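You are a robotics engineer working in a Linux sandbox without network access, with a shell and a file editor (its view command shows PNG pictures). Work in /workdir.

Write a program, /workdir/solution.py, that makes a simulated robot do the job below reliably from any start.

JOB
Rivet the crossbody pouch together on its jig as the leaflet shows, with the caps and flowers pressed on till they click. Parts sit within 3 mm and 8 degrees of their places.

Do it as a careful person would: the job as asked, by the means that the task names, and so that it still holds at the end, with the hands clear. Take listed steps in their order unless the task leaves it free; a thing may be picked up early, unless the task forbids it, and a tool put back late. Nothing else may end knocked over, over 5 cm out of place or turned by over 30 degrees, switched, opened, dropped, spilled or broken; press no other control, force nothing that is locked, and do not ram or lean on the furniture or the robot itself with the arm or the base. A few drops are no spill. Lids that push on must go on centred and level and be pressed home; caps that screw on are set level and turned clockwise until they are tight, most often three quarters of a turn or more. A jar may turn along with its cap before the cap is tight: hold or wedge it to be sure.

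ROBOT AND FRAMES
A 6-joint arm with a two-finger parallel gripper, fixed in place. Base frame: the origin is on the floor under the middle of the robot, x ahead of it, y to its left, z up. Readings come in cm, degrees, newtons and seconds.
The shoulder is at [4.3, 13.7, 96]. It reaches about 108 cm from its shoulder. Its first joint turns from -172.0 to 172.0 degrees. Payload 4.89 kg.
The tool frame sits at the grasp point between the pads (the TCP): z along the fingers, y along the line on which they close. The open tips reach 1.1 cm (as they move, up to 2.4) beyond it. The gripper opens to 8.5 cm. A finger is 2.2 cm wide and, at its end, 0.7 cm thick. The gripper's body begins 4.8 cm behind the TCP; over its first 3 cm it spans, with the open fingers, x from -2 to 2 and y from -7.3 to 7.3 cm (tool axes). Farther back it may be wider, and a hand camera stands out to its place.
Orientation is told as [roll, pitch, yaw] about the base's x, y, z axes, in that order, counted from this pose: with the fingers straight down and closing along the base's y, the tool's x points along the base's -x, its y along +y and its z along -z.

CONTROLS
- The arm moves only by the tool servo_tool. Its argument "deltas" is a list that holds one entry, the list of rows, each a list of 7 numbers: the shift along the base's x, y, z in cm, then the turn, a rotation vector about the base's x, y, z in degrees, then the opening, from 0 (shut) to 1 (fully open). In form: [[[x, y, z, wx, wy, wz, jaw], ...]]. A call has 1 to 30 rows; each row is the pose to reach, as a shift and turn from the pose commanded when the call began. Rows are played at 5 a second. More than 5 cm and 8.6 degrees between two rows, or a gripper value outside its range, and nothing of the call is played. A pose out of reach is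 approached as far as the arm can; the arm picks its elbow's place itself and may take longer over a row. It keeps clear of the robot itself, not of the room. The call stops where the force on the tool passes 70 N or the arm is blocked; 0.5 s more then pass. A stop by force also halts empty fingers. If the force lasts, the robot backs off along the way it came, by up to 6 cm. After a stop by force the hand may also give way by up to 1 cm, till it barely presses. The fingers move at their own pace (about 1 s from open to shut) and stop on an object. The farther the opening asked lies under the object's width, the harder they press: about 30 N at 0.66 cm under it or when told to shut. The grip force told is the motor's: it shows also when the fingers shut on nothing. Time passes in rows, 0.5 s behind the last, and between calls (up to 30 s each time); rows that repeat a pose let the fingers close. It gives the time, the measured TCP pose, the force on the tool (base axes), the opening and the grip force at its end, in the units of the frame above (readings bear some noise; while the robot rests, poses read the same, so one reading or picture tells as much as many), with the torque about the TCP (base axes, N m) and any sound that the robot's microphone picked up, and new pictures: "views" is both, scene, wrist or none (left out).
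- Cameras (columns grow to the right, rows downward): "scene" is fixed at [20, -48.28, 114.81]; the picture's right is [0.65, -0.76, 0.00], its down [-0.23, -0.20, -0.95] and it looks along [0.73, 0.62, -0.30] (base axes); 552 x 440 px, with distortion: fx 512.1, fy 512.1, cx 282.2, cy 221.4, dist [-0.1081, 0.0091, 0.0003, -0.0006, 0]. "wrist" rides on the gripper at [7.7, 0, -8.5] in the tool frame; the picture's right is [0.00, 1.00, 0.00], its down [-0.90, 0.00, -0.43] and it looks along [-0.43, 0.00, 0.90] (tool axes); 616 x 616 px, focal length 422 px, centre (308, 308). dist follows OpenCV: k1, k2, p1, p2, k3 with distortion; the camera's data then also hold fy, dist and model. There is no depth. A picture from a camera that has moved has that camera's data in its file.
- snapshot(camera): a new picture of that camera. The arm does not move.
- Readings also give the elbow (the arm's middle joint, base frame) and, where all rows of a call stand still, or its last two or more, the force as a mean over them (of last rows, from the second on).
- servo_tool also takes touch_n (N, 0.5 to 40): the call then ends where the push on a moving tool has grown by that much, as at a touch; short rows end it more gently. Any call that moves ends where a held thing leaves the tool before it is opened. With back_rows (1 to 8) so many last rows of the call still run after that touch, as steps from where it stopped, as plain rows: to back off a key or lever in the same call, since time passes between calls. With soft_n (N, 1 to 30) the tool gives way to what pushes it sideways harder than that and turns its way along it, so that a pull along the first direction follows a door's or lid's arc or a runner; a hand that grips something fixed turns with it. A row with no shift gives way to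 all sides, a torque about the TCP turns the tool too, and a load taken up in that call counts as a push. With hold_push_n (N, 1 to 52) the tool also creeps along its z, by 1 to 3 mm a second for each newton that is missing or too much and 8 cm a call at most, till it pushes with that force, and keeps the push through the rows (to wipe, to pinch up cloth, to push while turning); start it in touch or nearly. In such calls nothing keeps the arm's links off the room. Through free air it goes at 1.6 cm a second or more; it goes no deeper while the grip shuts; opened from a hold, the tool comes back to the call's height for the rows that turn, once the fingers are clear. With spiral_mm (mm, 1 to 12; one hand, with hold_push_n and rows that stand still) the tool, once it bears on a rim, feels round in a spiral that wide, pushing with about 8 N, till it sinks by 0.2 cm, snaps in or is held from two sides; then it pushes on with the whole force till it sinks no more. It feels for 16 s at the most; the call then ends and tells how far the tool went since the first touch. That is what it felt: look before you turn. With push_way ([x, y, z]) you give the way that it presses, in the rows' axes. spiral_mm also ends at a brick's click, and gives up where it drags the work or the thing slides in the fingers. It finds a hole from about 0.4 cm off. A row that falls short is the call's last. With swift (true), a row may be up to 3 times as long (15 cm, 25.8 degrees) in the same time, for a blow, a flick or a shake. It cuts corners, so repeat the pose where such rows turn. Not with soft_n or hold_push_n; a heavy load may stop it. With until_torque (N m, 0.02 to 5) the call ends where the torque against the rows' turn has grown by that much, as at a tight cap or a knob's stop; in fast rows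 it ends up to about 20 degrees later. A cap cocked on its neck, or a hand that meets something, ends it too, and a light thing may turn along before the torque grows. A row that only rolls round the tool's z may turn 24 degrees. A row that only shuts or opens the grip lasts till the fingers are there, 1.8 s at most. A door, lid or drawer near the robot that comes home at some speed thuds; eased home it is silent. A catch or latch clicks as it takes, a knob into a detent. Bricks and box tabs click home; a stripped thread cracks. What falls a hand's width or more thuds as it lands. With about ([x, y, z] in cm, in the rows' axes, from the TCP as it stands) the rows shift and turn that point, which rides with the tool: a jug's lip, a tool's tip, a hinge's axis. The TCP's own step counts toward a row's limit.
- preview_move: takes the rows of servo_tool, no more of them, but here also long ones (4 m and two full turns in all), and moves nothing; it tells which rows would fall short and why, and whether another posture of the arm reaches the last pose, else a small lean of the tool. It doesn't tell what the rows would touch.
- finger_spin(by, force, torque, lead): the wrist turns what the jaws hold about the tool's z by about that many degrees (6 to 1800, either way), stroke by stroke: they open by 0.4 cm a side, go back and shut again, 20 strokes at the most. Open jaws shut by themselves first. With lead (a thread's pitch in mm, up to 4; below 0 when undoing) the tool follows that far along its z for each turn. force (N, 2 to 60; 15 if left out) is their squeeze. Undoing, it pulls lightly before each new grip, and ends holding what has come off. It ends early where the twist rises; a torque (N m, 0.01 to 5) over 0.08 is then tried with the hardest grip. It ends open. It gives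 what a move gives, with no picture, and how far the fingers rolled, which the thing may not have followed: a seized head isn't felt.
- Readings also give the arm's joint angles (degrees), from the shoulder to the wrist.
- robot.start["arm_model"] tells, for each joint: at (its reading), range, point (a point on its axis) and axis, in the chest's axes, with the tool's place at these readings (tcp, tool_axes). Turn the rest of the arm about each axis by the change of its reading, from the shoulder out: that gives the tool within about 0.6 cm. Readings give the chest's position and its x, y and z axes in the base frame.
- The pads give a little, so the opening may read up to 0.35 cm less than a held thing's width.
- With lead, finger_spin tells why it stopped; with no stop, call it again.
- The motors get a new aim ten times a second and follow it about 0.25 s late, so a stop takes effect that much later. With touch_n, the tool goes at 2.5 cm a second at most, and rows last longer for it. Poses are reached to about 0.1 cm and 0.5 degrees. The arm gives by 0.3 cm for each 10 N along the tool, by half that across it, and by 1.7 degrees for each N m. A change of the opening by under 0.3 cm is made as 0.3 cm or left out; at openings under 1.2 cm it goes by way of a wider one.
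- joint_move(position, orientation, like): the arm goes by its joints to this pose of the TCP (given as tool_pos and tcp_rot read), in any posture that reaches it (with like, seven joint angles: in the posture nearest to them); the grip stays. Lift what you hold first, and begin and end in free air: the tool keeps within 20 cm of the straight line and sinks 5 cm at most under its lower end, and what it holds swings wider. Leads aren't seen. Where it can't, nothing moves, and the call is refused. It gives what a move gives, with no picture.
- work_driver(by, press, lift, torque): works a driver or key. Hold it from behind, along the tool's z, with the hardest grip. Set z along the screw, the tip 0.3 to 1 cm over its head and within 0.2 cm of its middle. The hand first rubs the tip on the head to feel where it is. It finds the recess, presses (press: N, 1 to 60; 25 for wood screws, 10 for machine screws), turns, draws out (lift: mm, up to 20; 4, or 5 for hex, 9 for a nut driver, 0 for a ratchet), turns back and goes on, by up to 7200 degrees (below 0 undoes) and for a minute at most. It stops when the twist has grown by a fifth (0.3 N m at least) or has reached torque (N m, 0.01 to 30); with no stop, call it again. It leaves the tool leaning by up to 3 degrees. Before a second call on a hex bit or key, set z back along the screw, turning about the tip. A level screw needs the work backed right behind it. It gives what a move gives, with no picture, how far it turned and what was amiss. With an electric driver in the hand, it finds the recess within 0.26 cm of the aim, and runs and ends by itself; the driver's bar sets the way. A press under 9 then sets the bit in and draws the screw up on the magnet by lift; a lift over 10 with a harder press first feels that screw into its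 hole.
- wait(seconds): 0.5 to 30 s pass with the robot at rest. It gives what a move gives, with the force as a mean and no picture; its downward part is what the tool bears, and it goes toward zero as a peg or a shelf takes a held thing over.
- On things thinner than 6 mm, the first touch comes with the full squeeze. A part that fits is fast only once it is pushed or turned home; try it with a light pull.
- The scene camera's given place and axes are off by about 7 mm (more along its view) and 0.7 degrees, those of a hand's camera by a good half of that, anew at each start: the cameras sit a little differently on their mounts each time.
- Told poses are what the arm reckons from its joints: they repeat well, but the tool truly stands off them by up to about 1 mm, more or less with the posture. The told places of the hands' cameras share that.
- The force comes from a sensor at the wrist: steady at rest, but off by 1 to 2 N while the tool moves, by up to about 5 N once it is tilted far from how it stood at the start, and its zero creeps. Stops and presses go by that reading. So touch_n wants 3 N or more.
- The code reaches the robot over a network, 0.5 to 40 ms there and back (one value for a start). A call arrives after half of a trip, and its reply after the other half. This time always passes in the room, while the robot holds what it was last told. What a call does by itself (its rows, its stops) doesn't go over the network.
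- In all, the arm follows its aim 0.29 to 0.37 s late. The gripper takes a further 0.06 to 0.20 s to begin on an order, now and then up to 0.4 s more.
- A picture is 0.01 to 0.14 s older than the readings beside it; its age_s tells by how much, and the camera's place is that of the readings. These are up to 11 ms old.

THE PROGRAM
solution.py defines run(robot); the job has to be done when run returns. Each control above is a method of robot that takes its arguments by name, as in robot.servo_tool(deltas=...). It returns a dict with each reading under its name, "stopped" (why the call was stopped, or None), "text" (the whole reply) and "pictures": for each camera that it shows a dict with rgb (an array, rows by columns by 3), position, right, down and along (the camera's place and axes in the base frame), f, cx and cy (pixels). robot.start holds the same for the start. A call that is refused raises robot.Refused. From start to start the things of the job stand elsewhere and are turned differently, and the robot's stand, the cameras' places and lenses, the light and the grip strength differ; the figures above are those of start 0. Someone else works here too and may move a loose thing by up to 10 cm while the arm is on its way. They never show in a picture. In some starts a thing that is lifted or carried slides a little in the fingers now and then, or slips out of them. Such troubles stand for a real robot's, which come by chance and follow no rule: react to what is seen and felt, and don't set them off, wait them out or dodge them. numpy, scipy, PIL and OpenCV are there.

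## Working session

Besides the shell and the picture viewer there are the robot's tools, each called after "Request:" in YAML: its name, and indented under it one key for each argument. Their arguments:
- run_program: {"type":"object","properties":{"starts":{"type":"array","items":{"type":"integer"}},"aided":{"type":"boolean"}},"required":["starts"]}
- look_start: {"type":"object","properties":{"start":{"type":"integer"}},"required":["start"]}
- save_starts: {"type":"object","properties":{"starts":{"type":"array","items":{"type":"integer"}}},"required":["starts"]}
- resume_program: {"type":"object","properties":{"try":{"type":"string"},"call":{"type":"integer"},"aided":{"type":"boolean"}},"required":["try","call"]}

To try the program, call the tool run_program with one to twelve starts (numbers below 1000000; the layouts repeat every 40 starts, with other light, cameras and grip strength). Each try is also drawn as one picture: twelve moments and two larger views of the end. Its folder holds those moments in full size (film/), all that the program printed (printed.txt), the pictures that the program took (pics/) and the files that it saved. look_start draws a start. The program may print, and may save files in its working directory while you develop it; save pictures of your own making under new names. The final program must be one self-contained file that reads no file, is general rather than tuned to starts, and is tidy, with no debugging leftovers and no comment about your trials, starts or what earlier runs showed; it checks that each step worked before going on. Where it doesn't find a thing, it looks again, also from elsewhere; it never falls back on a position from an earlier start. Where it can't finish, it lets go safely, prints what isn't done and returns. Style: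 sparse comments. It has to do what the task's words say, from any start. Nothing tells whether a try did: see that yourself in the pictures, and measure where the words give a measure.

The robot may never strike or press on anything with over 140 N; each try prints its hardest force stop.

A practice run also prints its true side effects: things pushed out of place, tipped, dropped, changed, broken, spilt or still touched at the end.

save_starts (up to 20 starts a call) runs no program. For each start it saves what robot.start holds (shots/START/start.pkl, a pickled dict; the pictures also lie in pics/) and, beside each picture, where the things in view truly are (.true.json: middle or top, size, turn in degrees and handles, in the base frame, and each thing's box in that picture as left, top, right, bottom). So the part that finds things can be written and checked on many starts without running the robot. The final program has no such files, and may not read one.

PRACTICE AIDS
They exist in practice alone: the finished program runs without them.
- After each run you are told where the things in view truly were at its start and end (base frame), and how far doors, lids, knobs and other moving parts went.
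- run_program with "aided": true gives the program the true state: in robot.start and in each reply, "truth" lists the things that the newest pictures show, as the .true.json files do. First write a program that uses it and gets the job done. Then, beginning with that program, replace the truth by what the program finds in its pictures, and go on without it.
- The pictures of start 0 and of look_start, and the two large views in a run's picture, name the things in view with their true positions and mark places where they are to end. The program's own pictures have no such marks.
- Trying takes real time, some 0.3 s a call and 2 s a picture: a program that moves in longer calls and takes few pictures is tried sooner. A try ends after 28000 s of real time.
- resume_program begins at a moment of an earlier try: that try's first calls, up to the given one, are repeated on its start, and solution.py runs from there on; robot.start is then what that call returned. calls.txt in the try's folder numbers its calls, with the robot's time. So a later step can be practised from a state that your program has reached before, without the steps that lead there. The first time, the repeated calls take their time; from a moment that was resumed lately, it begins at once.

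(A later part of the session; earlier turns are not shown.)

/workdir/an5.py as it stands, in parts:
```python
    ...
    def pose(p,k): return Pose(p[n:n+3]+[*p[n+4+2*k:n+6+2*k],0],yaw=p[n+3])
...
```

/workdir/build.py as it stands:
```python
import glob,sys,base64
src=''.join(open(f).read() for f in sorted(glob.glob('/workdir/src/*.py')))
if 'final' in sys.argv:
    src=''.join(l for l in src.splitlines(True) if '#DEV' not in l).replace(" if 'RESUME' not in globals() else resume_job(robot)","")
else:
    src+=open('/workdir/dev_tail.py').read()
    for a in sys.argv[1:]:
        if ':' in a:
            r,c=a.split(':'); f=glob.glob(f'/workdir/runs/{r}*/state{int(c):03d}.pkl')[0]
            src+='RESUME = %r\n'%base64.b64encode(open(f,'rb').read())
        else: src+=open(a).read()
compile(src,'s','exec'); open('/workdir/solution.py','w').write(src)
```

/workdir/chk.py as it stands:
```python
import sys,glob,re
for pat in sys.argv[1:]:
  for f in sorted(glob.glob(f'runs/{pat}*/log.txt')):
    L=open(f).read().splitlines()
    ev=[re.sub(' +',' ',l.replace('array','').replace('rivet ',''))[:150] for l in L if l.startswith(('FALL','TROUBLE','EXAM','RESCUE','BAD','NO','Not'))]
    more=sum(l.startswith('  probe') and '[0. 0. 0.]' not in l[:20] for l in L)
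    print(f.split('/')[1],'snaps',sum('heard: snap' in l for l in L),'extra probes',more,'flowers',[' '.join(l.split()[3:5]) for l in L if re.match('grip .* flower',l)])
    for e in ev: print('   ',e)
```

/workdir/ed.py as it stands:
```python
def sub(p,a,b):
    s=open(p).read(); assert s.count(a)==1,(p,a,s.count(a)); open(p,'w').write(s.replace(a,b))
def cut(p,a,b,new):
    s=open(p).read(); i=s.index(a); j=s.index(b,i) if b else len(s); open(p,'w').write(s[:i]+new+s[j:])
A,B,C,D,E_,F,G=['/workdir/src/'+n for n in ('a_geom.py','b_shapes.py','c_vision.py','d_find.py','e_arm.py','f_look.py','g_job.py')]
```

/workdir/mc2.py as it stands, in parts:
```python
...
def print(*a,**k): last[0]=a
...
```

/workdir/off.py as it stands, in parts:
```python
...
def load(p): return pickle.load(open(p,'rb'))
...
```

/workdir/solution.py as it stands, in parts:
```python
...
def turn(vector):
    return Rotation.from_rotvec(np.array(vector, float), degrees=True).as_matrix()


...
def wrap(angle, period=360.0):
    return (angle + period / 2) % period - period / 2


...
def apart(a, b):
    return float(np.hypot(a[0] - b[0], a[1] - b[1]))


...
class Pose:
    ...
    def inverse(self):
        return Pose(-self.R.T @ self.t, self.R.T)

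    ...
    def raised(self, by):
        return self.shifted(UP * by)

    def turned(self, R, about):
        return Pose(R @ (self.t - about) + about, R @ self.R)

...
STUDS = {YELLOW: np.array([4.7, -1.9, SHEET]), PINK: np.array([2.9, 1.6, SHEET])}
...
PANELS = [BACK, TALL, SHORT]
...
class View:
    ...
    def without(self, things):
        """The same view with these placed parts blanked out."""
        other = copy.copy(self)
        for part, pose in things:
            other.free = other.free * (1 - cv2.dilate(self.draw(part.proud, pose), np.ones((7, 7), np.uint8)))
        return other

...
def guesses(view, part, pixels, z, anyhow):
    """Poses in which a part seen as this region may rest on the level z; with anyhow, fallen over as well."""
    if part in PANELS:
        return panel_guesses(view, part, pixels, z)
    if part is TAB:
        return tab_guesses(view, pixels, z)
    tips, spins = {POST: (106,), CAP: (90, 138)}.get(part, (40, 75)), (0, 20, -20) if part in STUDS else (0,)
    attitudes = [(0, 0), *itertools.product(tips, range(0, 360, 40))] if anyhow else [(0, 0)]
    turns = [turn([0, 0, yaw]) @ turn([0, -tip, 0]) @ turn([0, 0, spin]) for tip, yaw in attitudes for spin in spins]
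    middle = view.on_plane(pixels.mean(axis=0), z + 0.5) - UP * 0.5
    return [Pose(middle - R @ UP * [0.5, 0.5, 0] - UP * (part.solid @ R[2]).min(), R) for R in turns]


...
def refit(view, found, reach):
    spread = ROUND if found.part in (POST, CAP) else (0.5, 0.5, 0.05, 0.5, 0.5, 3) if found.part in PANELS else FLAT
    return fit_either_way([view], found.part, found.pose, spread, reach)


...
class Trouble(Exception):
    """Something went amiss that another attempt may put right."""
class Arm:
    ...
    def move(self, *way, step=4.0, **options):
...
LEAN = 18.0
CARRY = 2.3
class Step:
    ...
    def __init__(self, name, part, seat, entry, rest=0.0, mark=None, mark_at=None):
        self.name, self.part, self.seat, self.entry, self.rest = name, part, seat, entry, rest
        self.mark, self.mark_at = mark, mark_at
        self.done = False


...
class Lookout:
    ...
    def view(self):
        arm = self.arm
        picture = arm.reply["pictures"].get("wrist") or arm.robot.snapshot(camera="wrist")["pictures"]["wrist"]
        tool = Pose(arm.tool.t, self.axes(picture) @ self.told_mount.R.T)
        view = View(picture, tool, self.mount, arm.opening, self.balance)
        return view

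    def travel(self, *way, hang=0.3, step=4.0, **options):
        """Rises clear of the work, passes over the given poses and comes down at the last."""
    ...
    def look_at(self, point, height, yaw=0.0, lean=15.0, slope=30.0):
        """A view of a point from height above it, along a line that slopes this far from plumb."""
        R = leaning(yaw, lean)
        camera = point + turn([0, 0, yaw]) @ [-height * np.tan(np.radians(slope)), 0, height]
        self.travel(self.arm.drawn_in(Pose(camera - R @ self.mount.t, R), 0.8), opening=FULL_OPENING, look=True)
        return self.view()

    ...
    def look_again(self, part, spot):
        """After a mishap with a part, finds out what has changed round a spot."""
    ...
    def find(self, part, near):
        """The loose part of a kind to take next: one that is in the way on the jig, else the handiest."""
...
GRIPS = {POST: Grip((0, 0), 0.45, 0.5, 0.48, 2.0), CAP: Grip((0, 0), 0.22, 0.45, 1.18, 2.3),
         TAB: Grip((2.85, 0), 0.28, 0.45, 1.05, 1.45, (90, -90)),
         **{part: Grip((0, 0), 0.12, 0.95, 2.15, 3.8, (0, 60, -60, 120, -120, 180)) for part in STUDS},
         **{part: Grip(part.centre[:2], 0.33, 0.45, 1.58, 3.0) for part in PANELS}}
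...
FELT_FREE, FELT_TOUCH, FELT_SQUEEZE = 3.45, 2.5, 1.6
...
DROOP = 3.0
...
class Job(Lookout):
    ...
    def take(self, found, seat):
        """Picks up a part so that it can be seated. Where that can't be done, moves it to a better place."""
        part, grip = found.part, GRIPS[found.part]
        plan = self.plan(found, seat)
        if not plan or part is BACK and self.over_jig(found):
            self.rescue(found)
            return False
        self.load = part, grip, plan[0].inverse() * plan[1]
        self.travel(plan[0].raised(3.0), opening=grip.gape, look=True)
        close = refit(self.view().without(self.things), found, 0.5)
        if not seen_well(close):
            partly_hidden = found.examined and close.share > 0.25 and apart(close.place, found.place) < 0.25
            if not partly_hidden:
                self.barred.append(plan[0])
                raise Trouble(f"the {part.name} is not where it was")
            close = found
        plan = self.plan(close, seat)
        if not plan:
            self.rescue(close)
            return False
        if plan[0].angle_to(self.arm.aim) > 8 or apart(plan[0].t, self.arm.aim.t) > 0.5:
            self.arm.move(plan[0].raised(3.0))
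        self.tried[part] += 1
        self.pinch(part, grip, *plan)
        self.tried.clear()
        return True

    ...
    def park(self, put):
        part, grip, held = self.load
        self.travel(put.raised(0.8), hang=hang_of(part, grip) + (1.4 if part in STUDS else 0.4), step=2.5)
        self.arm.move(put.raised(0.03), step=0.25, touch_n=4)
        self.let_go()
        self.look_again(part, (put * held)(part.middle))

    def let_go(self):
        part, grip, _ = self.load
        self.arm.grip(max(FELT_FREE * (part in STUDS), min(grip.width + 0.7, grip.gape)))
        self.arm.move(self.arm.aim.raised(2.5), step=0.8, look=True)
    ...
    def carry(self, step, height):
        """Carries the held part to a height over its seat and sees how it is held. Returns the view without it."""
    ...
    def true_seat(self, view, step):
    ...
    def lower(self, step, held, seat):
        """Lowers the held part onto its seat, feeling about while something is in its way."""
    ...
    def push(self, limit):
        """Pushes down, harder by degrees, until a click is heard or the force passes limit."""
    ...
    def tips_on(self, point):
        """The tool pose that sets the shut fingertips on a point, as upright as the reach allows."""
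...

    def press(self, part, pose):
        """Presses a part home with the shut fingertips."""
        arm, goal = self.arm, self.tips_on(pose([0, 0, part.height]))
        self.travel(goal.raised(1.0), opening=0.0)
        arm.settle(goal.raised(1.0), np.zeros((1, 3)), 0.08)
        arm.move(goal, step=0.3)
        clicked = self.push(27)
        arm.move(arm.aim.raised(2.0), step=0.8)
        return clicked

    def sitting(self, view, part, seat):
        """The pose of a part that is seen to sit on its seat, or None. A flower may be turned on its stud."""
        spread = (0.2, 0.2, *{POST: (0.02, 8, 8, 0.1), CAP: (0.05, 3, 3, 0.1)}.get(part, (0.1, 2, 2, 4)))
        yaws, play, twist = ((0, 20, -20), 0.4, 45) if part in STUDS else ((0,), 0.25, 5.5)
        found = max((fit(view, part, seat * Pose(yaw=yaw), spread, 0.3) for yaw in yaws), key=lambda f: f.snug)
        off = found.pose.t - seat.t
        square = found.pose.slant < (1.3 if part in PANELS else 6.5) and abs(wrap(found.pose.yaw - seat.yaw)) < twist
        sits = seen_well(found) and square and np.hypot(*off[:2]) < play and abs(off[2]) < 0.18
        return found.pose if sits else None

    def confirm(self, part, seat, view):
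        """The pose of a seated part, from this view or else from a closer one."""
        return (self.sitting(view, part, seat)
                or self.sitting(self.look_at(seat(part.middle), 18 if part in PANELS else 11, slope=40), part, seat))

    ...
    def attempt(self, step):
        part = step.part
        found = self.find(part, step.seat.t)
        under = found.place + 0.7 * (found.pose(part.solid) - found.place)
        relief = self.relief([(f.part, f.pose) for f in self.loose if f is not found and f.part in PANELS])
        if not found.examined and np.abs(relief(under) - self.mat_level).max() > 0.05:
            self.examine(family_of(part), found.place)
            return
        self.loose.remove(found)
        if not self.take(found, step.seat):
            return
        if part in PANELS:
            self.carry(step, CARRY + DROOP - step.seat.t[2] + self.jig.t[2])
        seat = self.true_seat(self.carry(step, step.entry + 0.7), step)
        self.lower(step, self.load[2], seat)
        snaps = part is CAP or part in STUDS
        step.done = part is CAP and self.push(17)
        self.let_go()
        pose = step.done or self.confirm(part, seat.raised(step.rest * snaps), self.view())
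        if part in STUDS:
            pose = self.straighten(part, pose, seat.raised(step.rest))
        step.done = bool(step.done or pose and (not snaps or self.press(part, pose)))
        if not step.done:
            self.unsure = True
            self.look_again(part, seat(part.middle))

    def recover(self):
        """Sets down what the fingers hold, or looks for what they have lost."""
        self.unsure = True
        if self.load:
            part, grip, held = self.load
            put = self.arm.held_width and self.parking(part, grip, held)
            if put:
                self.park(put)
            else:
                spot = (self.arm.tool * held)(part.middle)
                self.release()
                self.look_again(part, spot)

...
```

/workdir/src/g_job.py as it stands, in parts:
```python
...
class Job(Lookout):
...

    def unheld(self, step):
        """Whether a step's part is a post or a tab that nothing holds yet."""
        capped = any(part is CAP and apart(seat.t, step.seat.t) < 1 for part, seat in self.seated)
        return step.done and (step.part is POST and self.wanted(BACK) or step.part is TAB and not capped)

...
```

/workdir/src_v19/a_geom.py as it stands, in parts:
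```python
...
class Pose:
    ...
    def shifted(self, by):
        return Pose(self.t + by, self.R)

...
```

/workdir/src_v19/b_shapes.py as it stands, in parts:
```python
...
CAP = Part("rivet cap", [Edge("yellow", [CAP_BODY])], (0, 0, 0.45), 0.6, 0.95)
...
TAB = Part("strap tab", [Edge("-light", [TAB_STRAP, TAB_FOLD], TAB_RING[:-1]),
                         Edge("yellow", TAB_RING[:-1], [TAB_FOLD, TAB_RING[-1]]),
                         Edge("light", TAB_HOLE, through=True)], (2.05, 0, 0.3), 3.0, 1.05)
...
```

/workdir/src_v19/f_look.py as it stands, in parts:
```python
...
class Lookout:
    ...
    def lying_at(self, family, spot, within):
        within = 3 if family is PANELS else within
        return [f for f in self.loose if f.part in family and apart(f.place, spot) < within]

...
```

```bash
cd /workdir && cat > x12.py <<'E'

# practice only: mis-aim caps/flowers once, and leave caps unpressed on a doubted tab once
_once = set()
def _first(*key):
    new = key not in _once; _once.add(key); return new
_ts, _push, _press, _conf = Job.true_seat, Job.push, Job.press, Job.confirm
def _step(job): return next((s.name for s in job.steps if not s.done), "")
def _true_seat(self, view, step):
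    seat = _ts(self, view, step)
    offs = {"cap 1": (0.38, 0, 0), "cap 3": (0, 0.22, 0), "cap 4": (-0.3, 0.2, 0), "right tab": (0.2, 0, 0), "post 3": (0, 0.25, 0), "pink flower": (0.2, 0, 0)}
    if step.name in offs and _first("aim", step.name):
        print("FALL misaim", step.name); return seat.shifted(np.array(offs[step.name], float))
    return seat
def _p(self, limit):
    if _step(self) == "cap 2" and (_first("push") or _first("press")):
        print("FALL unpressed"); return False
    return _push(self, limit)
def _c(self, part, seat, view):
    if part is TAB and self.lying_at([CAP], seat.t, 1) and _first("doubt"):
        print("FALL doubt"); return None
    return _conf(self, part, seat, view)
Job.true_seat, Job.push, Job.confirm = _true_seat, _p, _c
E
python build.py x12.py
```

```text
(no output)
```

Request:
run_program:
  starts: [4001,4014,4027,4036]

```text
start 4001: the program ran to its end; ended at 1737 s after 872 calls; force stops 0; side effects: none; picture: runs/071_start4001/film.png
truly, at the start (base frame, cm): rivet post middle [70.2, -10.7, 76.3], turned -90.0 degrees; rivet post middle [70.2, -14.9, 76.3], turned -90.0 degrees; rivet post middle [70.2, -19.1, 76.3], turned -90.0 degrees; rivet post middle [74.4, -10.7, 76.3], turned -90.0 degrees; rivet post middle [74.4, -14.9, 76.3], turned -90.0 degrees; rivet post middle [74.4, -19.1, 76.3], turned -90.0 degrees; back panel middle [77.9, 42.3, 76.2], turned -93.0 degrees; tall pocket middle [76.7, 28.3, 76.2], turned -93.0 degrees; short pocket middle [81.9, -30.0, 76.2], turned -90.0 degrees; strap tab middle [71.2, -26.1, 76.0], turned -90.0 degrees; strap tab middle [71.2, -33.1, 76.0], turned -90.0 degrees; rivet cap middle [78.6, -10.7, 76.0], turned -90.0 degrees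; rivet cap middle [78.6, -14.9, 76.0], turned -90.0 degrees; rivet cap middle [78.6, -19.1, 76.0], turned -90.0 degrees; rivet cap middle [82.8, -10.7, 76.0], turned -90.0 degrees; rivet cap middle [82.8, -14.9, 76.0], turned -90.0 degrees
truly, at the end (base frame, cm): rivet post middle [84.8, 10.9, 77.0], turned -90.0 degrees; rivet post middle [84.8, 2.1, 77.0], turned -80.0 degrees; back panel middle [84.0, 6.5, 77.1], turned -90.0 degrees; tall pocket middle [82.1, 6.5, 77.3], turned -90.0 degrees; short pocket middle [80.1, 6.5, 77.6], turned -90.0 degrees; strap tab middle [88.8, 13.0, 77.5], turned 90.0 degrees; strap tab middle [88.9, 0.0, 77.5], turned -88.0 degrees; rivet cap middle [88.9, 2.1, 77.8], turned -92.0 degrees; rivet cap middle [78.6, -14.9, 76.0], turned -90.0 degrees; rivet cap middle [88.8, 10.9, 77.7], turned -68.0 degrees; rivet cap middle [71.3, -11.9, 76.0], turned -158.0 degrees; felt flower middle [86.5, -11.5, 76.1], turned -90.0 degrees; felt flower middle [86.5, -17.5, 76.1], turned -90.0 degrees; rivet jig middle [84.0, 6.5, 76.1], turned -90.0 degrees; crossbody pouch leaflet middle [108.5, 6.5, 88.3], turned -90.0 degrees; rivet tray middle [78.0, -22.5, 75.6], turned -90.0 degrees
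Not done: cap 2, cap 3, cap 4, cap 5, cap 6, yellow flower, pink flower (the cap 2 would not go into its place).

start 4014: the program ran to its end; ended at 1599 s after 796 calls; force stops 0; side effects: none; picture: runs/071_start4014/film.png
truly, at the start (base frame, cm): rivet post middle [70.3, 0.4, 76.3], turned -92.0 degrees; rivet post middle [70.2, -3.8, 76.3], turned -92.0 degrees; rivet post middle [70.1, -8.0, 76.3], turned -92.0 degrees; rivet post middle [74.5, 0.3, 76.3], turned -92.0 degrees; rivet post middle [74.4, -3.9, 76.3], turned -92.0 degrees; rivet post middle [74.3, -8.1, 76.3], turned -92.0 degrees; back panel middle [76.7, 50.3, 76.2], turned -90.0 degrees; tall pocket middle [76.2, 36.3, 76.2], turned -90.0 degrees; short pocket middle [81.5, -19.2, 76.2], turned -92.0 degrees; strap tab middle [71.0, -15.0, 76.0], turned -92.0 degrees; strap tab middle [70.8, -22.0, 76.0], turned -92.0 degrees; rivet cap middle [78.7, 0.2, 76.0], turned -92.0 degrees; rivet cap middle [78.6, -4.0, 76.0], turned -92.0 degrees; rivet cap middle [78.5, -8.2, 76.0], turned -92.0 degrees; rivet cap middle [82.9, 0.1, 76.0], turned -92.0 degrees; rivet cap middle [82.8, -4.1, 76.0], turned -92.0 degrees
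truly, at the end (base frame, cm): rivet post middle [84.8, 20.9, 77.0], turned -92.0 degrees; rivet post middle [84.8, 12.1, 77.0], turned -92.0 degrees; back panel middle [84.0, 16.5, 77.1], turned -90.0 degrees; tall pocket middle [82.1, 16.5, 77.3], turned -90.0 degrees; short pocket middle [80.2, 16.5, 77.6], turned -90.0 degrees; strap tab middle [88.8, 23.1, 77.5], turned 90.0 degrees; strap tab middle [88.9, 10.0, 77.5], turned -88.0 degrees; rivet cap middle [88.8, 12.1, 77.7], turned -99.0 degrees; rivet cap middle [78.6, -4.0, 76.0], turned -92.0 degrees; rivet cap middle [78.5, -8.2, 76.0], turned -92.0 degrees; rivet cap middle [88.8, 20.9, 77.7], turned -93.0 degrees; rivet cap middle [88.9, 12.3, 78.6], turned -113.0 degrees; rivet cap middle [82.7, -8.3, 76.0], turned -92.0 degrees; felt flower middle [86.6, -0.8, 76.1], turned -92.0 degrees; felt flower middle [86.5, -6.8, 76.1], turned -92.0 degrees; rivet jig middle [84.0, 16.5, 76.1], turned -90.0 degrees
Not done: cap 2, cap 3, cap 4, cap 5, cap 6, yellow flower, pink flower (the cap 2 would not go into its place).

start 4027: the program ran to its end; ended at 1314 s after 606 calls; force stops 0; side effects: none; picture: runs/071_start4027/film.png
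truly, at the start (base frame, cm): rivet post middle [65.2, -0.7, 76.3], turned -90.0 degrees; rivet post middle [65.2, -4.9, 76.3], turned -90.0 degrees; rivet post middle [65.2, -9.1, 76.3], turned -90.0 degrees; rivet post middle [69.4, -0.7, 76.3], turned -90.0 degrees; rivet post middle [69.4, -4.9, 76.3], turned -90.0 degrees; rivet post middle [69.4, -9.1, 76.3], turned -90.0 degrees; back panel middle [73.0, 52.5, 76.2], turned -90.0 degrees; tall pocket middle [72.6, 38.5, 76.2], turned -90.0 degrees; short pocket middle [76.9, -20.0, 76.2], turned -90.0 degrees; strap tab middle [66.2, -16.1, 76.0], turned -90.0 degrees; strap tab middle [66.2, -23.1, 76.0], turned -90.0 degrees; rivet cap middle [73.6, -0.7, 76.0], turned -90.0 degrees; rivet cap middle [73.6, -4.9, 76.0], turned -90.0 degrees; rivet cap middle [73.6, -9.1, 76.0], turned -90.0 degrees; rivet cap middle [77.8, -0.7, 76.0], turned -90.0 degrees; rivet cap middle [77.8, -4.9, 76.0], turned -90.0 degrees
truly, at the end (base frame, cm): rivet post middle [79.8, 20.9, 77.0], turned -90.0 degrees; rivet post middle [79.8, 12.1, 77.0], turned -90.0 degrees; back panel middle [79.0, 16.5, 77.1], turned -90.0 degrees; tall pocket middle [77.1, 16.5, 77.3], turned -90.0 degrees; short pocket middle [75.0, 16.5, 77.6], turned -90.0 degrees; strap tab middle [83.8, 23.0, 77.5], turned 90.0 degrees; strap tab middle [83.9, 10.0, 77.5], turned -88.0 degrees; rivet cap middle [83.8, 12.1, 77.8], turned -94.0 degrees; rivet cap middle [73.6, -4.9, 76.0], turned -90.0 degrees; rivet cap middle [73.6, -9.1, 76.0], turned -90.0 degrees; rivet cap middle [83.8, 20.9, 77.7], turned -91.0 degrees; rivet cap middle [66.3, -1.9, 76.0], turned -113.0 degrees; rivet cap middle [77.8, -9.1, 76.0], turned -90.0 degrees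; felt flower middle [81.5, -1.5, 76.1], turned -90.0 degrees; felt flower middle [81.5, -7.5, 76.1], turned -90.0 degrees; rivet jig middle [79.0, 16.5, 76.1], turned -90.0 degrees
Not done: cap 2, cap 3, cap 4, cap 5, cap 6, yellow flower, pink flower (the cap 2 would not go into its place).

start 4036: the program ran to its end; ended at 1406 s after 648 calls; force stops 0; side effects: none; picture: runs/071_start4036/film.png
truly, at the start (base frame, cm): rivet post middle [69.5, 6.7, 76.3], turned -91.0 degrees; rivet post middle [69.5, 2.5, 76.3], turned -91.0 degrees; rivet post middle [69.4, -1.7, 76.3], turned -91.0 degrees; rivet post middle [73.7, 6.7, 76.3], turned -91.0 degrees; rivet post middle [73.7, 2.5, 76.3], turned -91.0 degrees; rivet post middle [73.6, -1.7, 76.3], turned -91.0 degrees; back panel middle [77.9, 58.0, 76.2], turned -93.0 degrees; tall pocket middle [76.7, 44.1, 76.2], turned -93.0 degrees; short pocket middle [81.0, -12.7, 76.2], turned -91.0 degrees; strap tab middle [70.4, -8.7, 76.0], turned -91.0 degrees; strap tab middle [70.3, -15.7, 76.0], turned -91.0 degrees; rivet cap middle [77.9, 6.6, 76.0], turned -91.0 degrees; rivet cap middle [77.9, 2.4, 76.0], turned -91.0 degrees; rivet cap middle [77.8, -1.8, 76.0], turned -91.0 degrees; rivet cap middle [82.1, 6.6, 76.0], turned -91.0 degrees; rivet cap middle [82.1, 2.4, 76.0], turned -91.0 degrees
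truly, at the end (base frame, cm): rivet post middle [84.8, 25.9, 77.0], turned -91.0 degrees; rivet post middle [84.8, 17.1, 77.0], turned -94.0 degrees; back panel middle [84.0, 21.5, 77.1], turned -90.0 degrees; tall pocket middle [82.1, 21.5, 77.3], turned -90.0 degrees; short pocket middle [80.1, 21.5, 77.6], turned -90.0 degrees; strap tab middle [88.8, 28.1, 77.5], turned 91.0 degrees; strap tab middle [88.9, 15.0, 77.5], turned -88.0 degrees; rivet cap middle [88.9, 17.1, 77.7], turned -100.0 degrees; rivet cap middle [77.9, 2.4, 76.0], turned -91.0 degrees; rivet cap middle [77.8, -1.8, 76.0], turned -91.0 degrees; rivet cap middle [88.8, 25.9, 77.7], turned -95.0 degrees; rivet cap middle [88.9, 17.0, 78.6], turned -113.0 degrees; rivet cap middle [82.0, -1.8, 76.0], turned -91.0 degrees; felt flower middle [85.8, 5.7, 76.1], turned -91.0 degrees; felt flower middle [85.7, -0.3, 76.1], turned -91.0 degrees; rivet jig middle [84.0, 21.5, 76.1], turned -90.0 degrees
Not done: cap 2, cap 3, cap 4, cap 5, cap 6, yellow flower, pink flower (the cap 2 would not go into its place).
```

```bash
cd /workdir && cp final_v19.py solution.py; python chk.py 071 | cut -c1-140
```

```text
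071_start4001 snaps 2 extra probes 109 flowers []
    FALL misaim post 3
    FALL misaim right tab
    TROUBLE cap 1 the part left the fingers v48 [10.74 -1.46 5.1 ] 0.0
    EXAMINED v52 post [ 8.24 -7.17 0.45] [('cap', ([ 8.28, -7.18, -0.06]), 0, 0, 2.68)]
    FALL misaim cap 1
    TROUBLE cap 1 the cap 1 will not go in v55 [13.81 4.43 4.37] 1.11
    EXAMINED v60 post [-5.09 18.98 -0.43] [('cap', ([-5.1 , 18.99, -0.93]), 0, 0, 2.7)]
    FALL unpressed
    FALL unpressed
    TROUBLE cap 2 the cap is not held as it should be v70 [13.37 -4.37 4.82] 1.18
    EXAMINED v75 post [ -3.93 -18.37 -0.43] [('cap', ([ -3.93, -18.36, -0.91]), 0, 0, 2.75)]
    TROUBLE cap 2 the cap 2 will not go in v78 [13.44 -4.32 4.84] 1.18
    EXAMINED v83 post [ -4.02 -18.39 -0.43] [('cap', ([ -4.05, -18.39, -0.89]), 0, 0, 2.7)]
    TROUBLE cap 2 the cap 2 will not go in v86 [13.44 -4.29 4.87] 1.11
    EXAMINED v91 post [ -4.05 -18.41 -0.43] [('cap', ([ -4.07, -18.42, -0.9 ]), 0, 0, 2.67)]
    TROUBLE cap 2 the cap 2 will not go in v94 [13.39 -4.3 4.87] 1.11
    EXAMINED v99 post [ -4.01 -18.35 -0.43] [('cap', ([ -3.98, -18.37, -0.92]), 0, 0, 2.75)]
    TROUBLE cap 2 the cap 2 will not go in v102 [13.4 -4.33 4.78] 1.11
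    EXAMINED v107 post [ -4.1 -18.34 -0.43] [('cap', ([ -4.1 , -18.35, -0.91]), 0, 0, 2.74)]
    TROUBLE cap 2 the cap is not held as it should be v110 [13.34 -4.46 4.9 ] 1.11
    EXAMINED v115 post [ -4. -18.39 -0.43] [('cap', ([ -4.03, -18.38, -0.89]), 0, 0, 2.71)]
    TROUBLE cap 2 the part left the fingers v117 [ 7.47 -6.29 5.13] 0.0
    EXAMINED v122 post [ 2.43 -7.96 0.45] [('cap', ([ 2.42, -7.94, -0.04]), 0, 0, 2.69)]
    EXAMINED v125 post [14.41 -4.35 0.68] []
    TROUBLE cap 2 the cap 2 will not go in v128 [13.33 -4.29 4.81] 1.11
    EXAMINED v133 post [ -4.01 -18.38 -0.43] [('cap', ([ -4.03, -18.35, -0.9 ]), 0, 0, 2.69)]
    TROUBLE cap 2 the cap 2 will not go in v136 [13.37 -4.27 4.81] 1.11
    EXAMINED v141 post [ -4.04 -18.37 -0.43] [('cap', ([ -4.03, -18.39, -0.9 ]), 0, 0, 2.73)]
    TROUBLE cap 2 the cap 2 will not go in v144 [13.43 -4.33 4.82] 1.11
    EXAMINED v149 post [ -4.08 -18.35 -0.43] [('cap', ([ -4.08, -18.37, -0.91]), 0, 0, 2.69)]
    TROUBLE cap 2 the cap 2 will not go in v152 [13.37 -4.3 4.84] 1.11
    EXAMINED v157 post [ -4.01 -18.35 -0.43] [('cap', ([ -4.02, -18.36, -0.89]), 0, 0, 2.7)]
    TROUBLE cap 2 the cap 2 will not go in v160 [13.41 -4.3 4.85] 1.11
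    EXAMINED v165 post [ -3.98 -18.34 -0.43] [('cap', ([ -3.97, -18.36, -0.92]), 0, 0, 2.65)]
    TROUBLE cap 2 the cap 2 will not go in v168 [13.37 -4.34 4.83] 1.11
    EXAMINED v173 post [ -4.02 -18.41 -0.43] [('cap', ([ -4.03, -18.4 , -0.92]), 0, 0, 2.63)]
    TROUBLE cap 2 the cap 2 will not go in v176 [13.36 -4.26 4.84] 1.11
    EXAMINED v181 post [ -4.01 -18.38 -0.43] [('cap', ([ -4.01, -18.38, -0.91]), 0, 0, 2.76)]
    TROUBLE cap 2 the cap is not where it was v183 [ -4.17 -18.4 4.94] 2.33
    EXAMINED v188 post [ -0.42 -26.17 -0.43] [('cap', ([ -0.43, -26.17, -0.93]), 0, 0, 2.67)]
    TROUBLE cap 2 the cap 2 will not go in v191 [13.37 -4.28 4.83] 1.11
    EXAMINED v196 post [ -4.04 -18.38 -0.43] [('cap', ([ -4.07, -18.4 , -0.9 ]), 0, 0, 2.72)]
    TROUBLE cap 2 the cap 2 will not go in v199 [13.42 -4.32 4.92] 1.18
    EXAMINED v204 post [ -3.98 -18.38 -0.43] [('cap', ([ -4. , -18.39, -0.92]), 0, 0, 2.72)]
    TROUBLE cap 2 the cap 2 will not go in v207 [13.37 -4.31 4.92] 1.18
    EXAMINED v212 post [ -3.98 -18.39 -0.43] [('cap', ([ -4. , -18.38, -0.9 ]), 0, 0, 2.7)]
    TROUBLE cap 2 the cap 2 will not go in v215 [13.39 -4.34 4.85] 1.11
    EXAMINED v220 post [ -4. -18.39 -0.43] [('cap', ([ -4.02, -18.4 , -0.93]), 0, 0, 2.64)]
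    Not done: cap 2, cap 3, cap 4, cap 5, cap 6, yellow flower, pink flower (the cap 2 would not go into its place).
071_start4014 snaps 2 extra probes 119 flowers []
    FALL misaim post 3
    FALL misaim right tab
    FALL misaim cap 1
    TROUBLE cap 1 the cap 1 will not go in v49 [13.7 4.47 4.4 ] 1.2
    EXAMINED v54 post [-5.41 16.63 -0.43] [('cap', ([-5.39, 16.6 , -0.91]), 0, 0, 2.63)]
    FALL unpressed
    FALL unpressed
    TROUBLE cap 2 the cap is not held as it should be v64 [13.36 -4.43 4.91] 1.2
    EXAMINED v69 post [ -3.84 -17.26 -0.43] [('cap', ([ -3.83, -17.29, -0.93]), 0, 0, 2.73)]
    EXAMINED v73 post [14.54 -3.54 0.68] []
    TROUBLE cap 2 the cap is not held as it should be v75 [13.34 -4.38 4.92] 1.2
    EXAMINED v80 post [ -3.96 -17.28 -0.43] [('cap', ([ -3.96, -17.3 , -0.92]), 0, 0, 2.53)]
    TROUBLE cap 2 the cap is not held as it should be v83 [13.35 -4.4 4.89] 1.2
    EXAMINED v88 post [ -3.94 -17.28 -0.43] [('cap', ([ -3.94, -17.29, -0.92]), 0, 0, 2.61)]
    TROUBLE cap 2 the cap 2 will not go in v91 [13.38 -4.29 4.79] 1.12
    EXAMINED v96 post [ -4.01 -17.33 -0.43] [('cap', ([ -4. , -17.36, -0.93]), 0, 0, 2.68)]
    TROUBLE cap 2 the cap 2 will not go in v99 [13.42 -4.32 4.74] 1.12
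    EXAMINED v104 post [ -3.91 -17.26 -0.43] [('cap', ([ -3.93, -17.26, -0.89]), 0, 0, 2.67)]
    TROUBLE cap 2 the cap 2 will not go in v107 [13.42 -4.26 4.69] 1.12
    EXAMINED v112 post [ -3.86 -17.31 -0.43] [('cap', ([ -3.86, -17.33, -0.93]), 0, 0, 2.65)]
    TROUBLE cap 2 the cap 2 will not go in v115 [13.43 -4.33 4.66] 1.12
    EXAMINED v120 post [ -3.96 -17.29 -0.43] [('cap', ([ -3.96, -17.31, -0.9 ]), 0, 0, 2.66)]
    TROUBLE cap 2 the cap 2 will not go in v123 [13.47 -4.32 4.7 ] 1.12
    EXAMINED v128 post [ -3.97 -17.27 -0.43] [('cap', ([ -3.97, -17.29, -0.92]), 0, 0, 2.72)]
    TROUBLE cap 2 the cap 2 will not go in v131 [13.49 -4.36 4.71] 1.12
    EXAMINED v136 post [ -3.99 -17.33 -0.43] [('cap', ([ -3.96, -17.35, -0.94]), 0, 0, 2.73)]
    TROUBLE cap 2 the cap 2 will not go in v139 [13.38 -4.29 4.7 ] 1.12
    EXAMINED v144 post [ -4.02 -17.3 -0.43] [('cap', ([ -4.02, -17.33, -0.94]), 0, 0, 2.62)]
    TROUBLE cap 2 the cap 2 will not go in v147 [13.43 -4.37 4.69] 1.12
    EXAMINED v152 post [ -3.96 -17.26 -0.43] [('cap', ([ -3.93, -17.26, -0.94]), 0, 0, 2.68)]
    TROUBLE cap 2 the cap 2 will not go in v155 [13.46 -4.33 4.69] 1.12
    EXAMINED v160 post [ -4. -17.3 -0.43] [('cap', ([ -3.98, -17.32, -0.92]), 0, 0, 2.72)]
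    TROUBLE cap 2 the cap 2 will not go in v163 [13.4 -4.25 4.76] 1.12
    EXAMINED v168 post [ -3.95 -17.26 -0.43] [('cap', ([ -3.95, -17.27, -0.91]), 0, 0, 2.72)]
    TROUBLE cap 2 the cap 2 will not go in v171 [13.43 -4.36 4.71] 1.12
    EXAMINED v176 post [ -3.92 -17.32 -0.43] [('cap', ([ -3.95, -17.33, -0.91]), 0, 0, 2.69)]
    TROUBLE cap 2 the cap 2 will not go in v179 [13.47 -4.28 4.74] 1.12
    EXAMINED v184 post [ -3.95 -17.31 -0.43] [('cap', ([ -3.96, -17.33, -0.91]), 0, 0, 2.61)]
    TROUBLE cap 2 the cap 2 will not go in v187 [13.4 -4.3 4.72] 1.12
    EXAMINED v192 post [ -3.89 -17.31 -0.43] [('cap', ([ -3.9 , -17.31, -0.9 ]), 0, 0, 2.73)]
    TROUBLE cap 2 the cap 2 will not go in v195 [13.44 -4.32 4.78] 1.12
    EXAMINED v200 post [ -3.88 -17.27 -0.43] [('cap', ([ -3.89, -17.3 , -0.92]), 0, 0, 2.67)]
    TROUBLE cap 2 the cap 2 will not go in v203 [13.45 -4.31 4.72] 1.12
    EXAMINED v208 post [ -3.95 -17.27 -0.43] [('cap', ([ -3.92, -17.32, -0.93]), 0, 0, 2.72)]
    TROUBLE cap 2 the cap 2 will not go in v211 [13.39 -4.34 4.7 ] 1.12
    Not done: cap 2, cap 3, cap 4, cap 5, cap 6, yellow flower, pink flower (the cap 2 would not go into its place).
071_start4027 snaps 2 extra probes 42 flowers []
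    FALL misaim post 3
    FALL misaim right tab
    FALL misaim cap 1
    TROUBLE cap 1 the cap 1 will not go in v49 [13.8 4.49 4.49] 1.2
    EXAMINED v54 post [-3.94 18.9 -0.43] [('cap', ([-3.96, 18.88, -0.9 ]), 0, 0, 2.58)]
    FALL unpressed
    FALL unpressed
    TROUBLE cap 2 the cap is not held as it should be v64 [13.36 -4.42 4.87] 1.2
    EXAMINED v69 post [ -4.01 -18.4 -0.43] [('cap', ([ -4.01, -18.43, -0.9 ]), 0, 0, 2.7)]
    TROUBLE cap 2 the cap is not held as it should be v72 [13.43 -4.4 4.88] 1.2
    EXAMINED v77 post [ -4.12 -18.31 -0.43] [('cap', ([ -4.1 , -18.36, -0.9 ]), 0, 0, 2.68)]
    TROUBLE cap 2 the cap is not held as it should be v80 [13.38 -4.37 4.92] 1.2
    EXAMINED v85 post [ -4.12 -18.33 -0.43] [('cap', ([ -4.1 , -18.36, -0.9 ]), 0, 0, 2.68)]
    TROUBLE cap 2 the cap is not held as it should be v88 [13.37 -4.36 4.92] 1.2
    EXAMINED v93 post [ -4.13 -18.4 -0.43] [('cap', ([ -4.13, -18.43, -0.9 ]), 0, 0, 2.65)]
    TROUBLE cap 2 the cap is not held as it should be v96 [13.4 -4.35 4.92] 1.2
    EXAMINED v101 post [ -4.08 -18.37 -0.43] [('cap', ([ -4.06, -18.39, -0.9 ]), 0, 0, 2.61)]
    TROUBLE cap 2 the cap is not held as it should be v104 [13.37 -4.35 4.89] 1.2
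    EXAMINED v109 post [ -4.14 -18.37 -0.43] [('cap', ([ -4.16, -18.38, -0.88]), 0, 0, 2.69)]
    TROUBLE cap 2 the cap 2 will not go in v112 [13.47 -4.31 4.9 ] 1.2
    EXAMINED v117 post [ -4.06 -18.36 -0.43] [('cap', ([ -4.06, -18.4 , -0.9 ]), 0, 0, 2.66)]
    TROUBLE cap 2 the cap is not held as it should be v120 [13.36 -4.4 4.91] 1.2
    EXAMINED v125 post [ -4.18 -18.34 -0.43] [('cap', ([ -4.16, -18.38, -0.89]), 0, 0, 2.66)]
    TROUBLE cap 2 the cap is not held as it should be v128 [13.33 -4.41 4.88] 1.2
    EXAMINED v133 post [ -4.14 -18.4 -0.43] [('cap', ([ -4.13, -18.43, -0.91]), 0, 0, 2.72)]
    TROUBLE cap 2 the cap 2 will not go in v136 [13.45 -4.3 4.87] 1.2
    EXAMINED v141 post [ -4.11 -18.4 -0.43] [('cap', ([ -4.13, -18.43, -0.88]), 0, 0, 2.66)]
    TROUBLE cap 2 the cap is not held as it should be v144 [13.37 -4.39 4.87] 1.2
    EXAMINED v149 post [ -4.04 -18.38 -0.43] [('cap', ([ -4.03, -18.41, -0.91]), 0, 0, 2.64)]
    TROUBLE cap 2 the cap 2 will not go in v152 [13.35 -4.35 4.88] 1.12
    EXAMINED v157 post [ -4.07 -18.34 -0.43] [('cap', ([ -4.06, -18.38, -0.9 ]), 0, 0, 2.68)]
    TROUBLE cap 2 the cap is not held as it should be v160 [13.34 -4.35 4.95] 1.12
    EXAMINED v165 post [ -4.14 -18.35 -0.43] [('cap', ([ -4.15, -18.39, -0.88]), 0, 0, 2.71)]
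    TROUBLE cap 2 the cap is not held as it should be v168 [13.38 -4.38 4.89] 1.12
    EXAMINED v173 post [ -4.13 -18.35 -0.43] [('cap', ([ -4.07, -18.36, -0.93]), 0, 0, 2.66)]
    TROUBLE cap 2 the cap is not held as it should be v176 [13.37 -4.37 4.93] 1.12
    EXAMINED v181 post [ -4.15 -18.35 -0.43] [('cap', ([ -4.16, -18.38, -0.91]), 0, 0, 2.7)]
    TROUBLE cap 2 the cap is not held as it should be v184 [13.36 -4.38 4.94] 1.12
    EXAMINED v189 post [ -4.09 -18.33 -0.43] [('cap', ([ -4.07, -18.33, -0.91]), 0, 0, 2.69)]
    TROUBLE cap 2 the cap 2 will not go in v192 [13.36 -4.29 4.82] 1.12
    EXAMINED v197 post [ -4.07 -18.4 -0.43] [('cap', ([ -4.03, -18.41, -0.92]), 0, 0, 2.7)]
    TROUBLE cap 2 the cap 2 will not go in v200 [13.47 -4.28 4.79] 1.12
    EXAMINED v205 post [ -4.17 -18.42 -0.43] [('cap', ([ -4.16, -18.44, -0.9 ]), 0, 0, 2.68)]
    TROUBLE cap 2 the cap is not held as it should be v208 [13.39 -4.35 4.87] 1.12
    EXAMINED v213 post [ -4.07 -18.36 -0.43] [('cap', ([ -4.06, -18.39, -0.91]), 0, 0, 2.67)]
    Not done: cap 2, cap 3, cap 4, cap 5, cap 6, yellow flower, pink flower (the cap 2 would not go into its place).
071_start4036 snaps 2 extra probes 61 flowers []
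    FALL misaim post 3
    BAD v17 post [ 0.07 -0.25 -0. ] 3.184335334033409 0.003464000590327032 [0.89]
    BAD v18 post [ 0.08 -0.24 -0. ] 3.182993281220813 0.011784302293079918 [0.99]
    EXAMINED v22 post [9.31 4.42 0.8 ] [('post', ([ 9.49, 4.4 , -0.22]), 0, 0, 2.25)]
    TROUBLE post 4 the part left the fingers v27 [-1.16 -9.3 5.33] 0.0
    EXAMINED v32 post [ -3.9 -15.11 -0.08] [('post', ([ -3.87, -15.14, -0.89]), 0, 0, 2.47)]
    FALL misaim right tab
    FALL misaim cap 1
    TROUBLE cap 1 the cap 1 will not go in v65 [13.86 4.57 4.47] 1.2
    EXAMINED v70 post [-5.08 19.68 -0.43] [('cap', ([-5.1 , 19.68, -0.88]), 0, 0, 2.5)]
    FALL unpressed
    FALL unpressed
    TROUBLE cap 2 the cap is not held as it should be v80 [13.39 -4.44 4.95] 1.2
    EXAMINED v85 post [ -4.81 -15.9 -0.43] [('cap', ([ -4.8 , -15.95, -0.9 ]), 0, 0, 2.49)]
    TROUBLE cap 2 the cap 2 will not go in v88 [13.39 -4.32 4.78] 1.2
    EXAMINED v93 post [ -4.91 -15.87 -0.43] [('cap', ([ -4.88, -15.94, -0.91]), 0, 0, 2.63)]
    TROUBLE cap 2 the cap 2 will not go in v96 [13.33 -4.25 4.71] 1.2
    EXAMINED v101 post [ -4.94 -15.87 -0.43] [('cap', ([ -4.92, -15.95, -0.91]), 0, 0, 2.63)]
    TROUBLE cap 2 the part left the fingers v103 [ 4.92 -7.08 5.13] 0.0
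    EXAMINED v108 post [-0.28 -8.8 0.45] [('cap', ([-0.22, -8.86, -0.01]), 0, 0, 2.56)]
    TROUBLE cap 2 the cap is not held as it should be v111 [13.38 -4.45 4.91] 1.16
    TROUBLE cap 2 the part left the fingers v111 [ 0.8 -12.25 5.52] 0.0
    EXAMINED v116 post [ 5.91 -9.04 0.45] [('cap', ([ 5.99, -9.05, -0.05]), 0, 0, 2.58)]
    TROUBLE cap 2 the cap 2 will not go in v119 [13.42 -4.27 4.67] 1.12
    EXAMINED v124 post [ -4.92 -15.9 -0.43] [('cap', ([ -4.91, -15.93, -0.89]), 0, 0, 2.47)]
    TROUBLE cap 2 the cap is not held as it should be v127 [13.37 -4.42 4.91] 1.12
    EXAMINED v132 post [ -4.86 -16.01 -0.43] [('cap', ([ -4.85, -16.04, -0.9 ]), 0, 0, 2.6)]
    TROUBLE cap 2 the cap 2 will not go in v135 [13.43 -4.31 4.76] 1.12
    EXAMINED v140 post [ -4.9 -15.9 -0.43] [('cap', ([ -4.93, -15.96, -0.89]), 0, 0, 2.47)]
    TROUBLE cap 2 the cap is not held as it should be v143 [13.4 -4.42 4.89] 1.12
    EXAMINED v148 post [ -4.85 -15.91 -0.43] [('cap', ([ -4.84, -15.98, -0.89]), 0, 0, 2.49)]
    TROUBLE cap 2 the cap 2 will not go in v151 [13.44 -4.26 4.76] 1.12
    EXAMINED v156 post [ -4.87 -15.89 -0.43] [('cap', ([ -4.88, -15.94, -0.89]), 0, 0, 2.59)]
    TROUBLE cap 2 the cap is not held as it should be v159 [13.37 -4.37 4.97] 1.12
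    EXAMINED v164 post [ -4.83 -15.94 -0.43] [('cap', ([ -4.83, -16. , -0.89]), 0, 0, 2.46)]
    TROUBLE cap 2 the cap is not held as it should be v167 [13.33 -4.39 4.91] 1.12
    EXAMINED v172 post [ -4.83 -15.92 -0.43] [('cap', ([ -4.85, -15.99, -0.89]), 0, 0, 2.46)]
    TROUBLE cap 2 the cap is not held as it should be v175 [13.39 -4.41 4.97] 1.12
    EXAMINED v180 post [ -4.81 -15.92 -0.43] [('cap', ([ -4.79, -15.98, -0.88]), 0, 0, 2.56)]
    TROUBLE cap 2 the cap is not held as it should be v183 [13.44 -4.42 4.87] 1.12
    EXAMINED v188 post [ -4.86 -15.92 -0.43] [('cap', ([ -4.85, -15.98, -0.9 ]), 0, 0, 2.45)]
    TROUBLE cap 2 the cap is not held as it should be v191 [13.4 -4.44 4.94] 1.12
    EXAMINED v196 post [ -4.86 -15.97 -0.43] [('cap', ([ -4.83, -16.02, -0.9 ]), 0, 0, 2.37)]
    TROUBLE cap 2 the cap 2 will not go in v199 [13.39 -4.3 4.74] 1.12
    EXAMINED v204 post [ -4.9 -15.89 -0.43] [('cap', ([ -4.9 , -15.92, -0.91]), 0, 0, 2.6)]
    TROUBLE cap 2 the cap 2 will not go in v207 [13.44 -4.31 4.72] 1.12
    EXAMINED v212 post [ -4.88 -15.91 -0.43] [('cap', ([ -4.9 , -15.96, -0.88]), 0, 0, 2.52)]
    TROUBLE cap 2 the cap is not held as it should be v215 [13.39 -4.37 4.89] 1.12
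    EXAMINED v220 post [ -4.87 -15.94 -0.43] [('cap', ([ -4.85, -16.02, -0.91]), 0, 0, 2.53)]
    TROUBLE cap 2 the cap is not held as it should be v223 [13.35 -4.43 4.89] 1.12
    Not done: cap 2, cap 3, cap 4, cap 5, cap 6, yellow flower, pink flower (the cap 2 would not go into its place).
```

```bash
cd /workdir
python - <<'E'
from ed import *
sub(F,'''        self.done = False
''','''        self.snaps = part is CAP or part in STUDS
        self.begun = self.done = False
''')
sub(G,'''        self.let_go()
        self.look_again(part, (put * held)(part.middle))

    def let_go(self):
        part, grip, _ = self.load
''','''        self.let_go(part, grip)
        self.look_again(part, (put * held)(part.middle))

    def let_go(self, part, grip):
''')
sub(G,'''        close = refit(self.view().without(self.things), found, 0.5)
''','''        beside = [(other, pose) for other, pose in self.things if apart(pose.t, found.place) > 0.5]
        close = refit(self.view().without(beside), found, 0.5)
''')
sub(G,'''    def press(self, part, pose):
        """Presses a part home with the shut fingertips."""
        arm, goal = self.arm, self.tips_on(pose([0, 0, part.height]))
''','''    def press(self, found):
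        """Presses a part home with the shut fingertips."""
        arm, goal = self.arm, self.tips_on(found.pose([0, 0, found.part.height]))
''')
sub(G,'''"""The pose of a part that is seen to sit on its seat, or None. A flower may be turned on its stud."""''','''"""The fit of a part that is seen to sit on its seat, or None. A flower may be turned on its stud."""''')
sub(G,'''        return found.pose if sits else None
''','''        return found if sits else None
''')
cut(G,'''    def confirm(self, part, seat, view):''','''    def unheld(self''','''    def confirm(self, part, seat, view=None):
        """The fit of a seated part, from this view or else from a closer one."""
        return (view and self.sitting(view, part, seat)
                or self.sitting(self.look_at(seat(part.middle), 18 if part in PANELS else 11, slope=40), part, seat))

    def straighten(self, found, seat):
        """Turns a flower on its stud. Lifted off again, it might take the pouch along."""
        part, grip = found.part, GRIPS[found.part]
        for _ in range(3):
            askew = found and wrap(found.pose.yaw - seat.yaw, 60)
            if not askew or abs(askew) < 4:
                break
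            print("NOTE straighten", askew)  #DEV
            tool = grip.tool(Pose(found.pose.t, yaw=seat.yaw + askew), 0, LEAN)
            self.travel(tool.raised(1.5), opening=FELT_FREE)
            self.arm.move(tool, step=0.4, touch_n=5)
            self.arm.grip(FELT_TOUCH)
            print("  light grip", self.arm.opening, self.arm.reply["grasp_force"], self.arm.force)  #DEV
            self.arm.move(self.arm.aim.turned(turn([0, 0, -askew]), found.pose.t))
            self.let_go(part, grip)
            found = self.confirm(part, seat, self.view())
        return found

    def fasten(self, step, seat, view=None):
        """Checks that a part sits on its seat, and presses it home if it snaps on. Without a click, it is loose."""
        seat = seat.raised(step.rest * step.snaps)
        found = self.confirm(step.part, seat, view)
        if found and step.part in STUDS:
            found = self.straighten(found, seat)
        if found:
            step.done, found.examined = not step.snaps or self.press(found), True
            self.loose = [f for f in self.loose if f not in self.lying_at([step.part], found.place, 1)]
            self.loose += [] if step.done else [found]

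''')
sub(G,'''        part = step.part
        found = self.find(part, step.seat.t)
''','''        part = step.part
        if step.begun and step.snaps:  # the part may have been left on its seat
            step.begun = False
            self.fasten(step, step.seat)
            return
        found = self.find(part, step.seat.t)
''')
cut(G,'''        if part in PANELS:
            self.carry(step, CARRY + DROOP''','''    def recover(self):''','''        step.begun, self.arm.clicked = True, False
        if part in PANELS:
            self.carry(step, CARRY + DROOP - step.seat.t[2] + self.jig.t[2])
        seat = self.true_seat(self.carry(step, step.entry + 0.7), step)
        self.lower(step, self.load[2], seat)
        step.done = part is CAP and self.push(17)
        self.let_go(part, GRIPS[part])
        if not step.done:
            self.fasten(step, seat, self.view())
        if not step.done:
            self.unsure = True
            self.look_again(part, seat(part.middle))

''')
E
grep -n "let_go\|\.press(\|confirm(\|sitting(" src/*.py | cut -c1-150
cat > x12.py <<'E'

# practice only: mis-aim, and leave caps/flowers unpressed or let them slip onto their seats
_count = collections.Counter()
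def _nth(*key):
    _count[key] += 1; return _count[key]
_ts, _push, _conf, _low = Job.true_seat, Job.push, Job.confirm, Job.lower
def _step(job): return next((s.name for s in job.steps if not s.done), "")
def _true_seat(self, view, step):
    seat = _ts(self, view, step)
    offs = {"cap 3": (0, 0.22, 0), "cap 4": (-0.3, 0.2, 0), "pink flower": (0.2, 0, 0)}
    if step.name in offs and _nth("aim", step.name) == 1:
        print("FALL misaim", step.name); return seat.shifted(np.array(offs[step.name], float))
    return seat
def _p(self, limit):
    if _nth("push", _step(self)) <= {"cap 1": 3, "cap 2": 2, "cap 5": 3}.get(_step(self), 0):
        print("FALL unpressed", _step(self)); return False
    return _push(self, limit)
def _c(self, part, seat, view=None):
    if part is TAB and _step(self) == "cap 2" and self.lying_at([CAP], seat.t, 1) and _nth("doubt") == 1:
        print("FALL doubt"); return None
    return _conf(self, part, seat, view)
def _l(self, step, held, seat):
    if step.name in ("cap 6", "yellow flower") and _nth("slip", step.name) == 1:
        self.arm.move((seat * held.inverse()).raised(step.entry + 0.15), step=0.4)
        self.arm.grip(self.load[1].gape); self.arm.move(self.arm.aim.raised(2)); self.arm.grip(0.0)
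        print("FALL slip", step.name); raise Trouble("the part left the fingers")
    return _low(self, step, held, seat)
Job.true_seat, Job.push, Job.confirm, Job.lower = _true_seat, _p, _c, _l
E
python build.py x12.py && python -m pyflakes solution.py 2>&1 | head
```

```text
src/g_job.py:319:        self.let_go(part, grip)
src/g_job.py:322:    def let_go(self, part, grip):
src/g_job.py:435:    def sitting(self, view, part, seat):
src/g_job.py:447:    def confirm(self, part, seat, view=None):
src/g_job.py:449:        return (view and self.sitting(view, part, seat)
src/g_job.py:450:                or self.sitting(self.look_at(seat(part.middle), 18 if part in PANELS else 11, slope=40), part, seat))
src/g_job.py:466:            self.let_go(part, grip)
src/g_job.py:467:            found = self.confirm(part, seat, self.view())
src/g_job.py:473:        found = self.confirm(step.part, seat, view)
src/g_job.py:477:            step.done, found.examined = not step.snaps or self.press(found), True
src/g_job.py:493:                if self.confirm(step.part, step.seat, view):
src/g_job.py:509:                step.done = bool(self.confirm(step.part, step.seat, view))
src/g_job.py:534:        self.let_go(part, GRIPS[part])
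python3.13: No module named pyflakes
```

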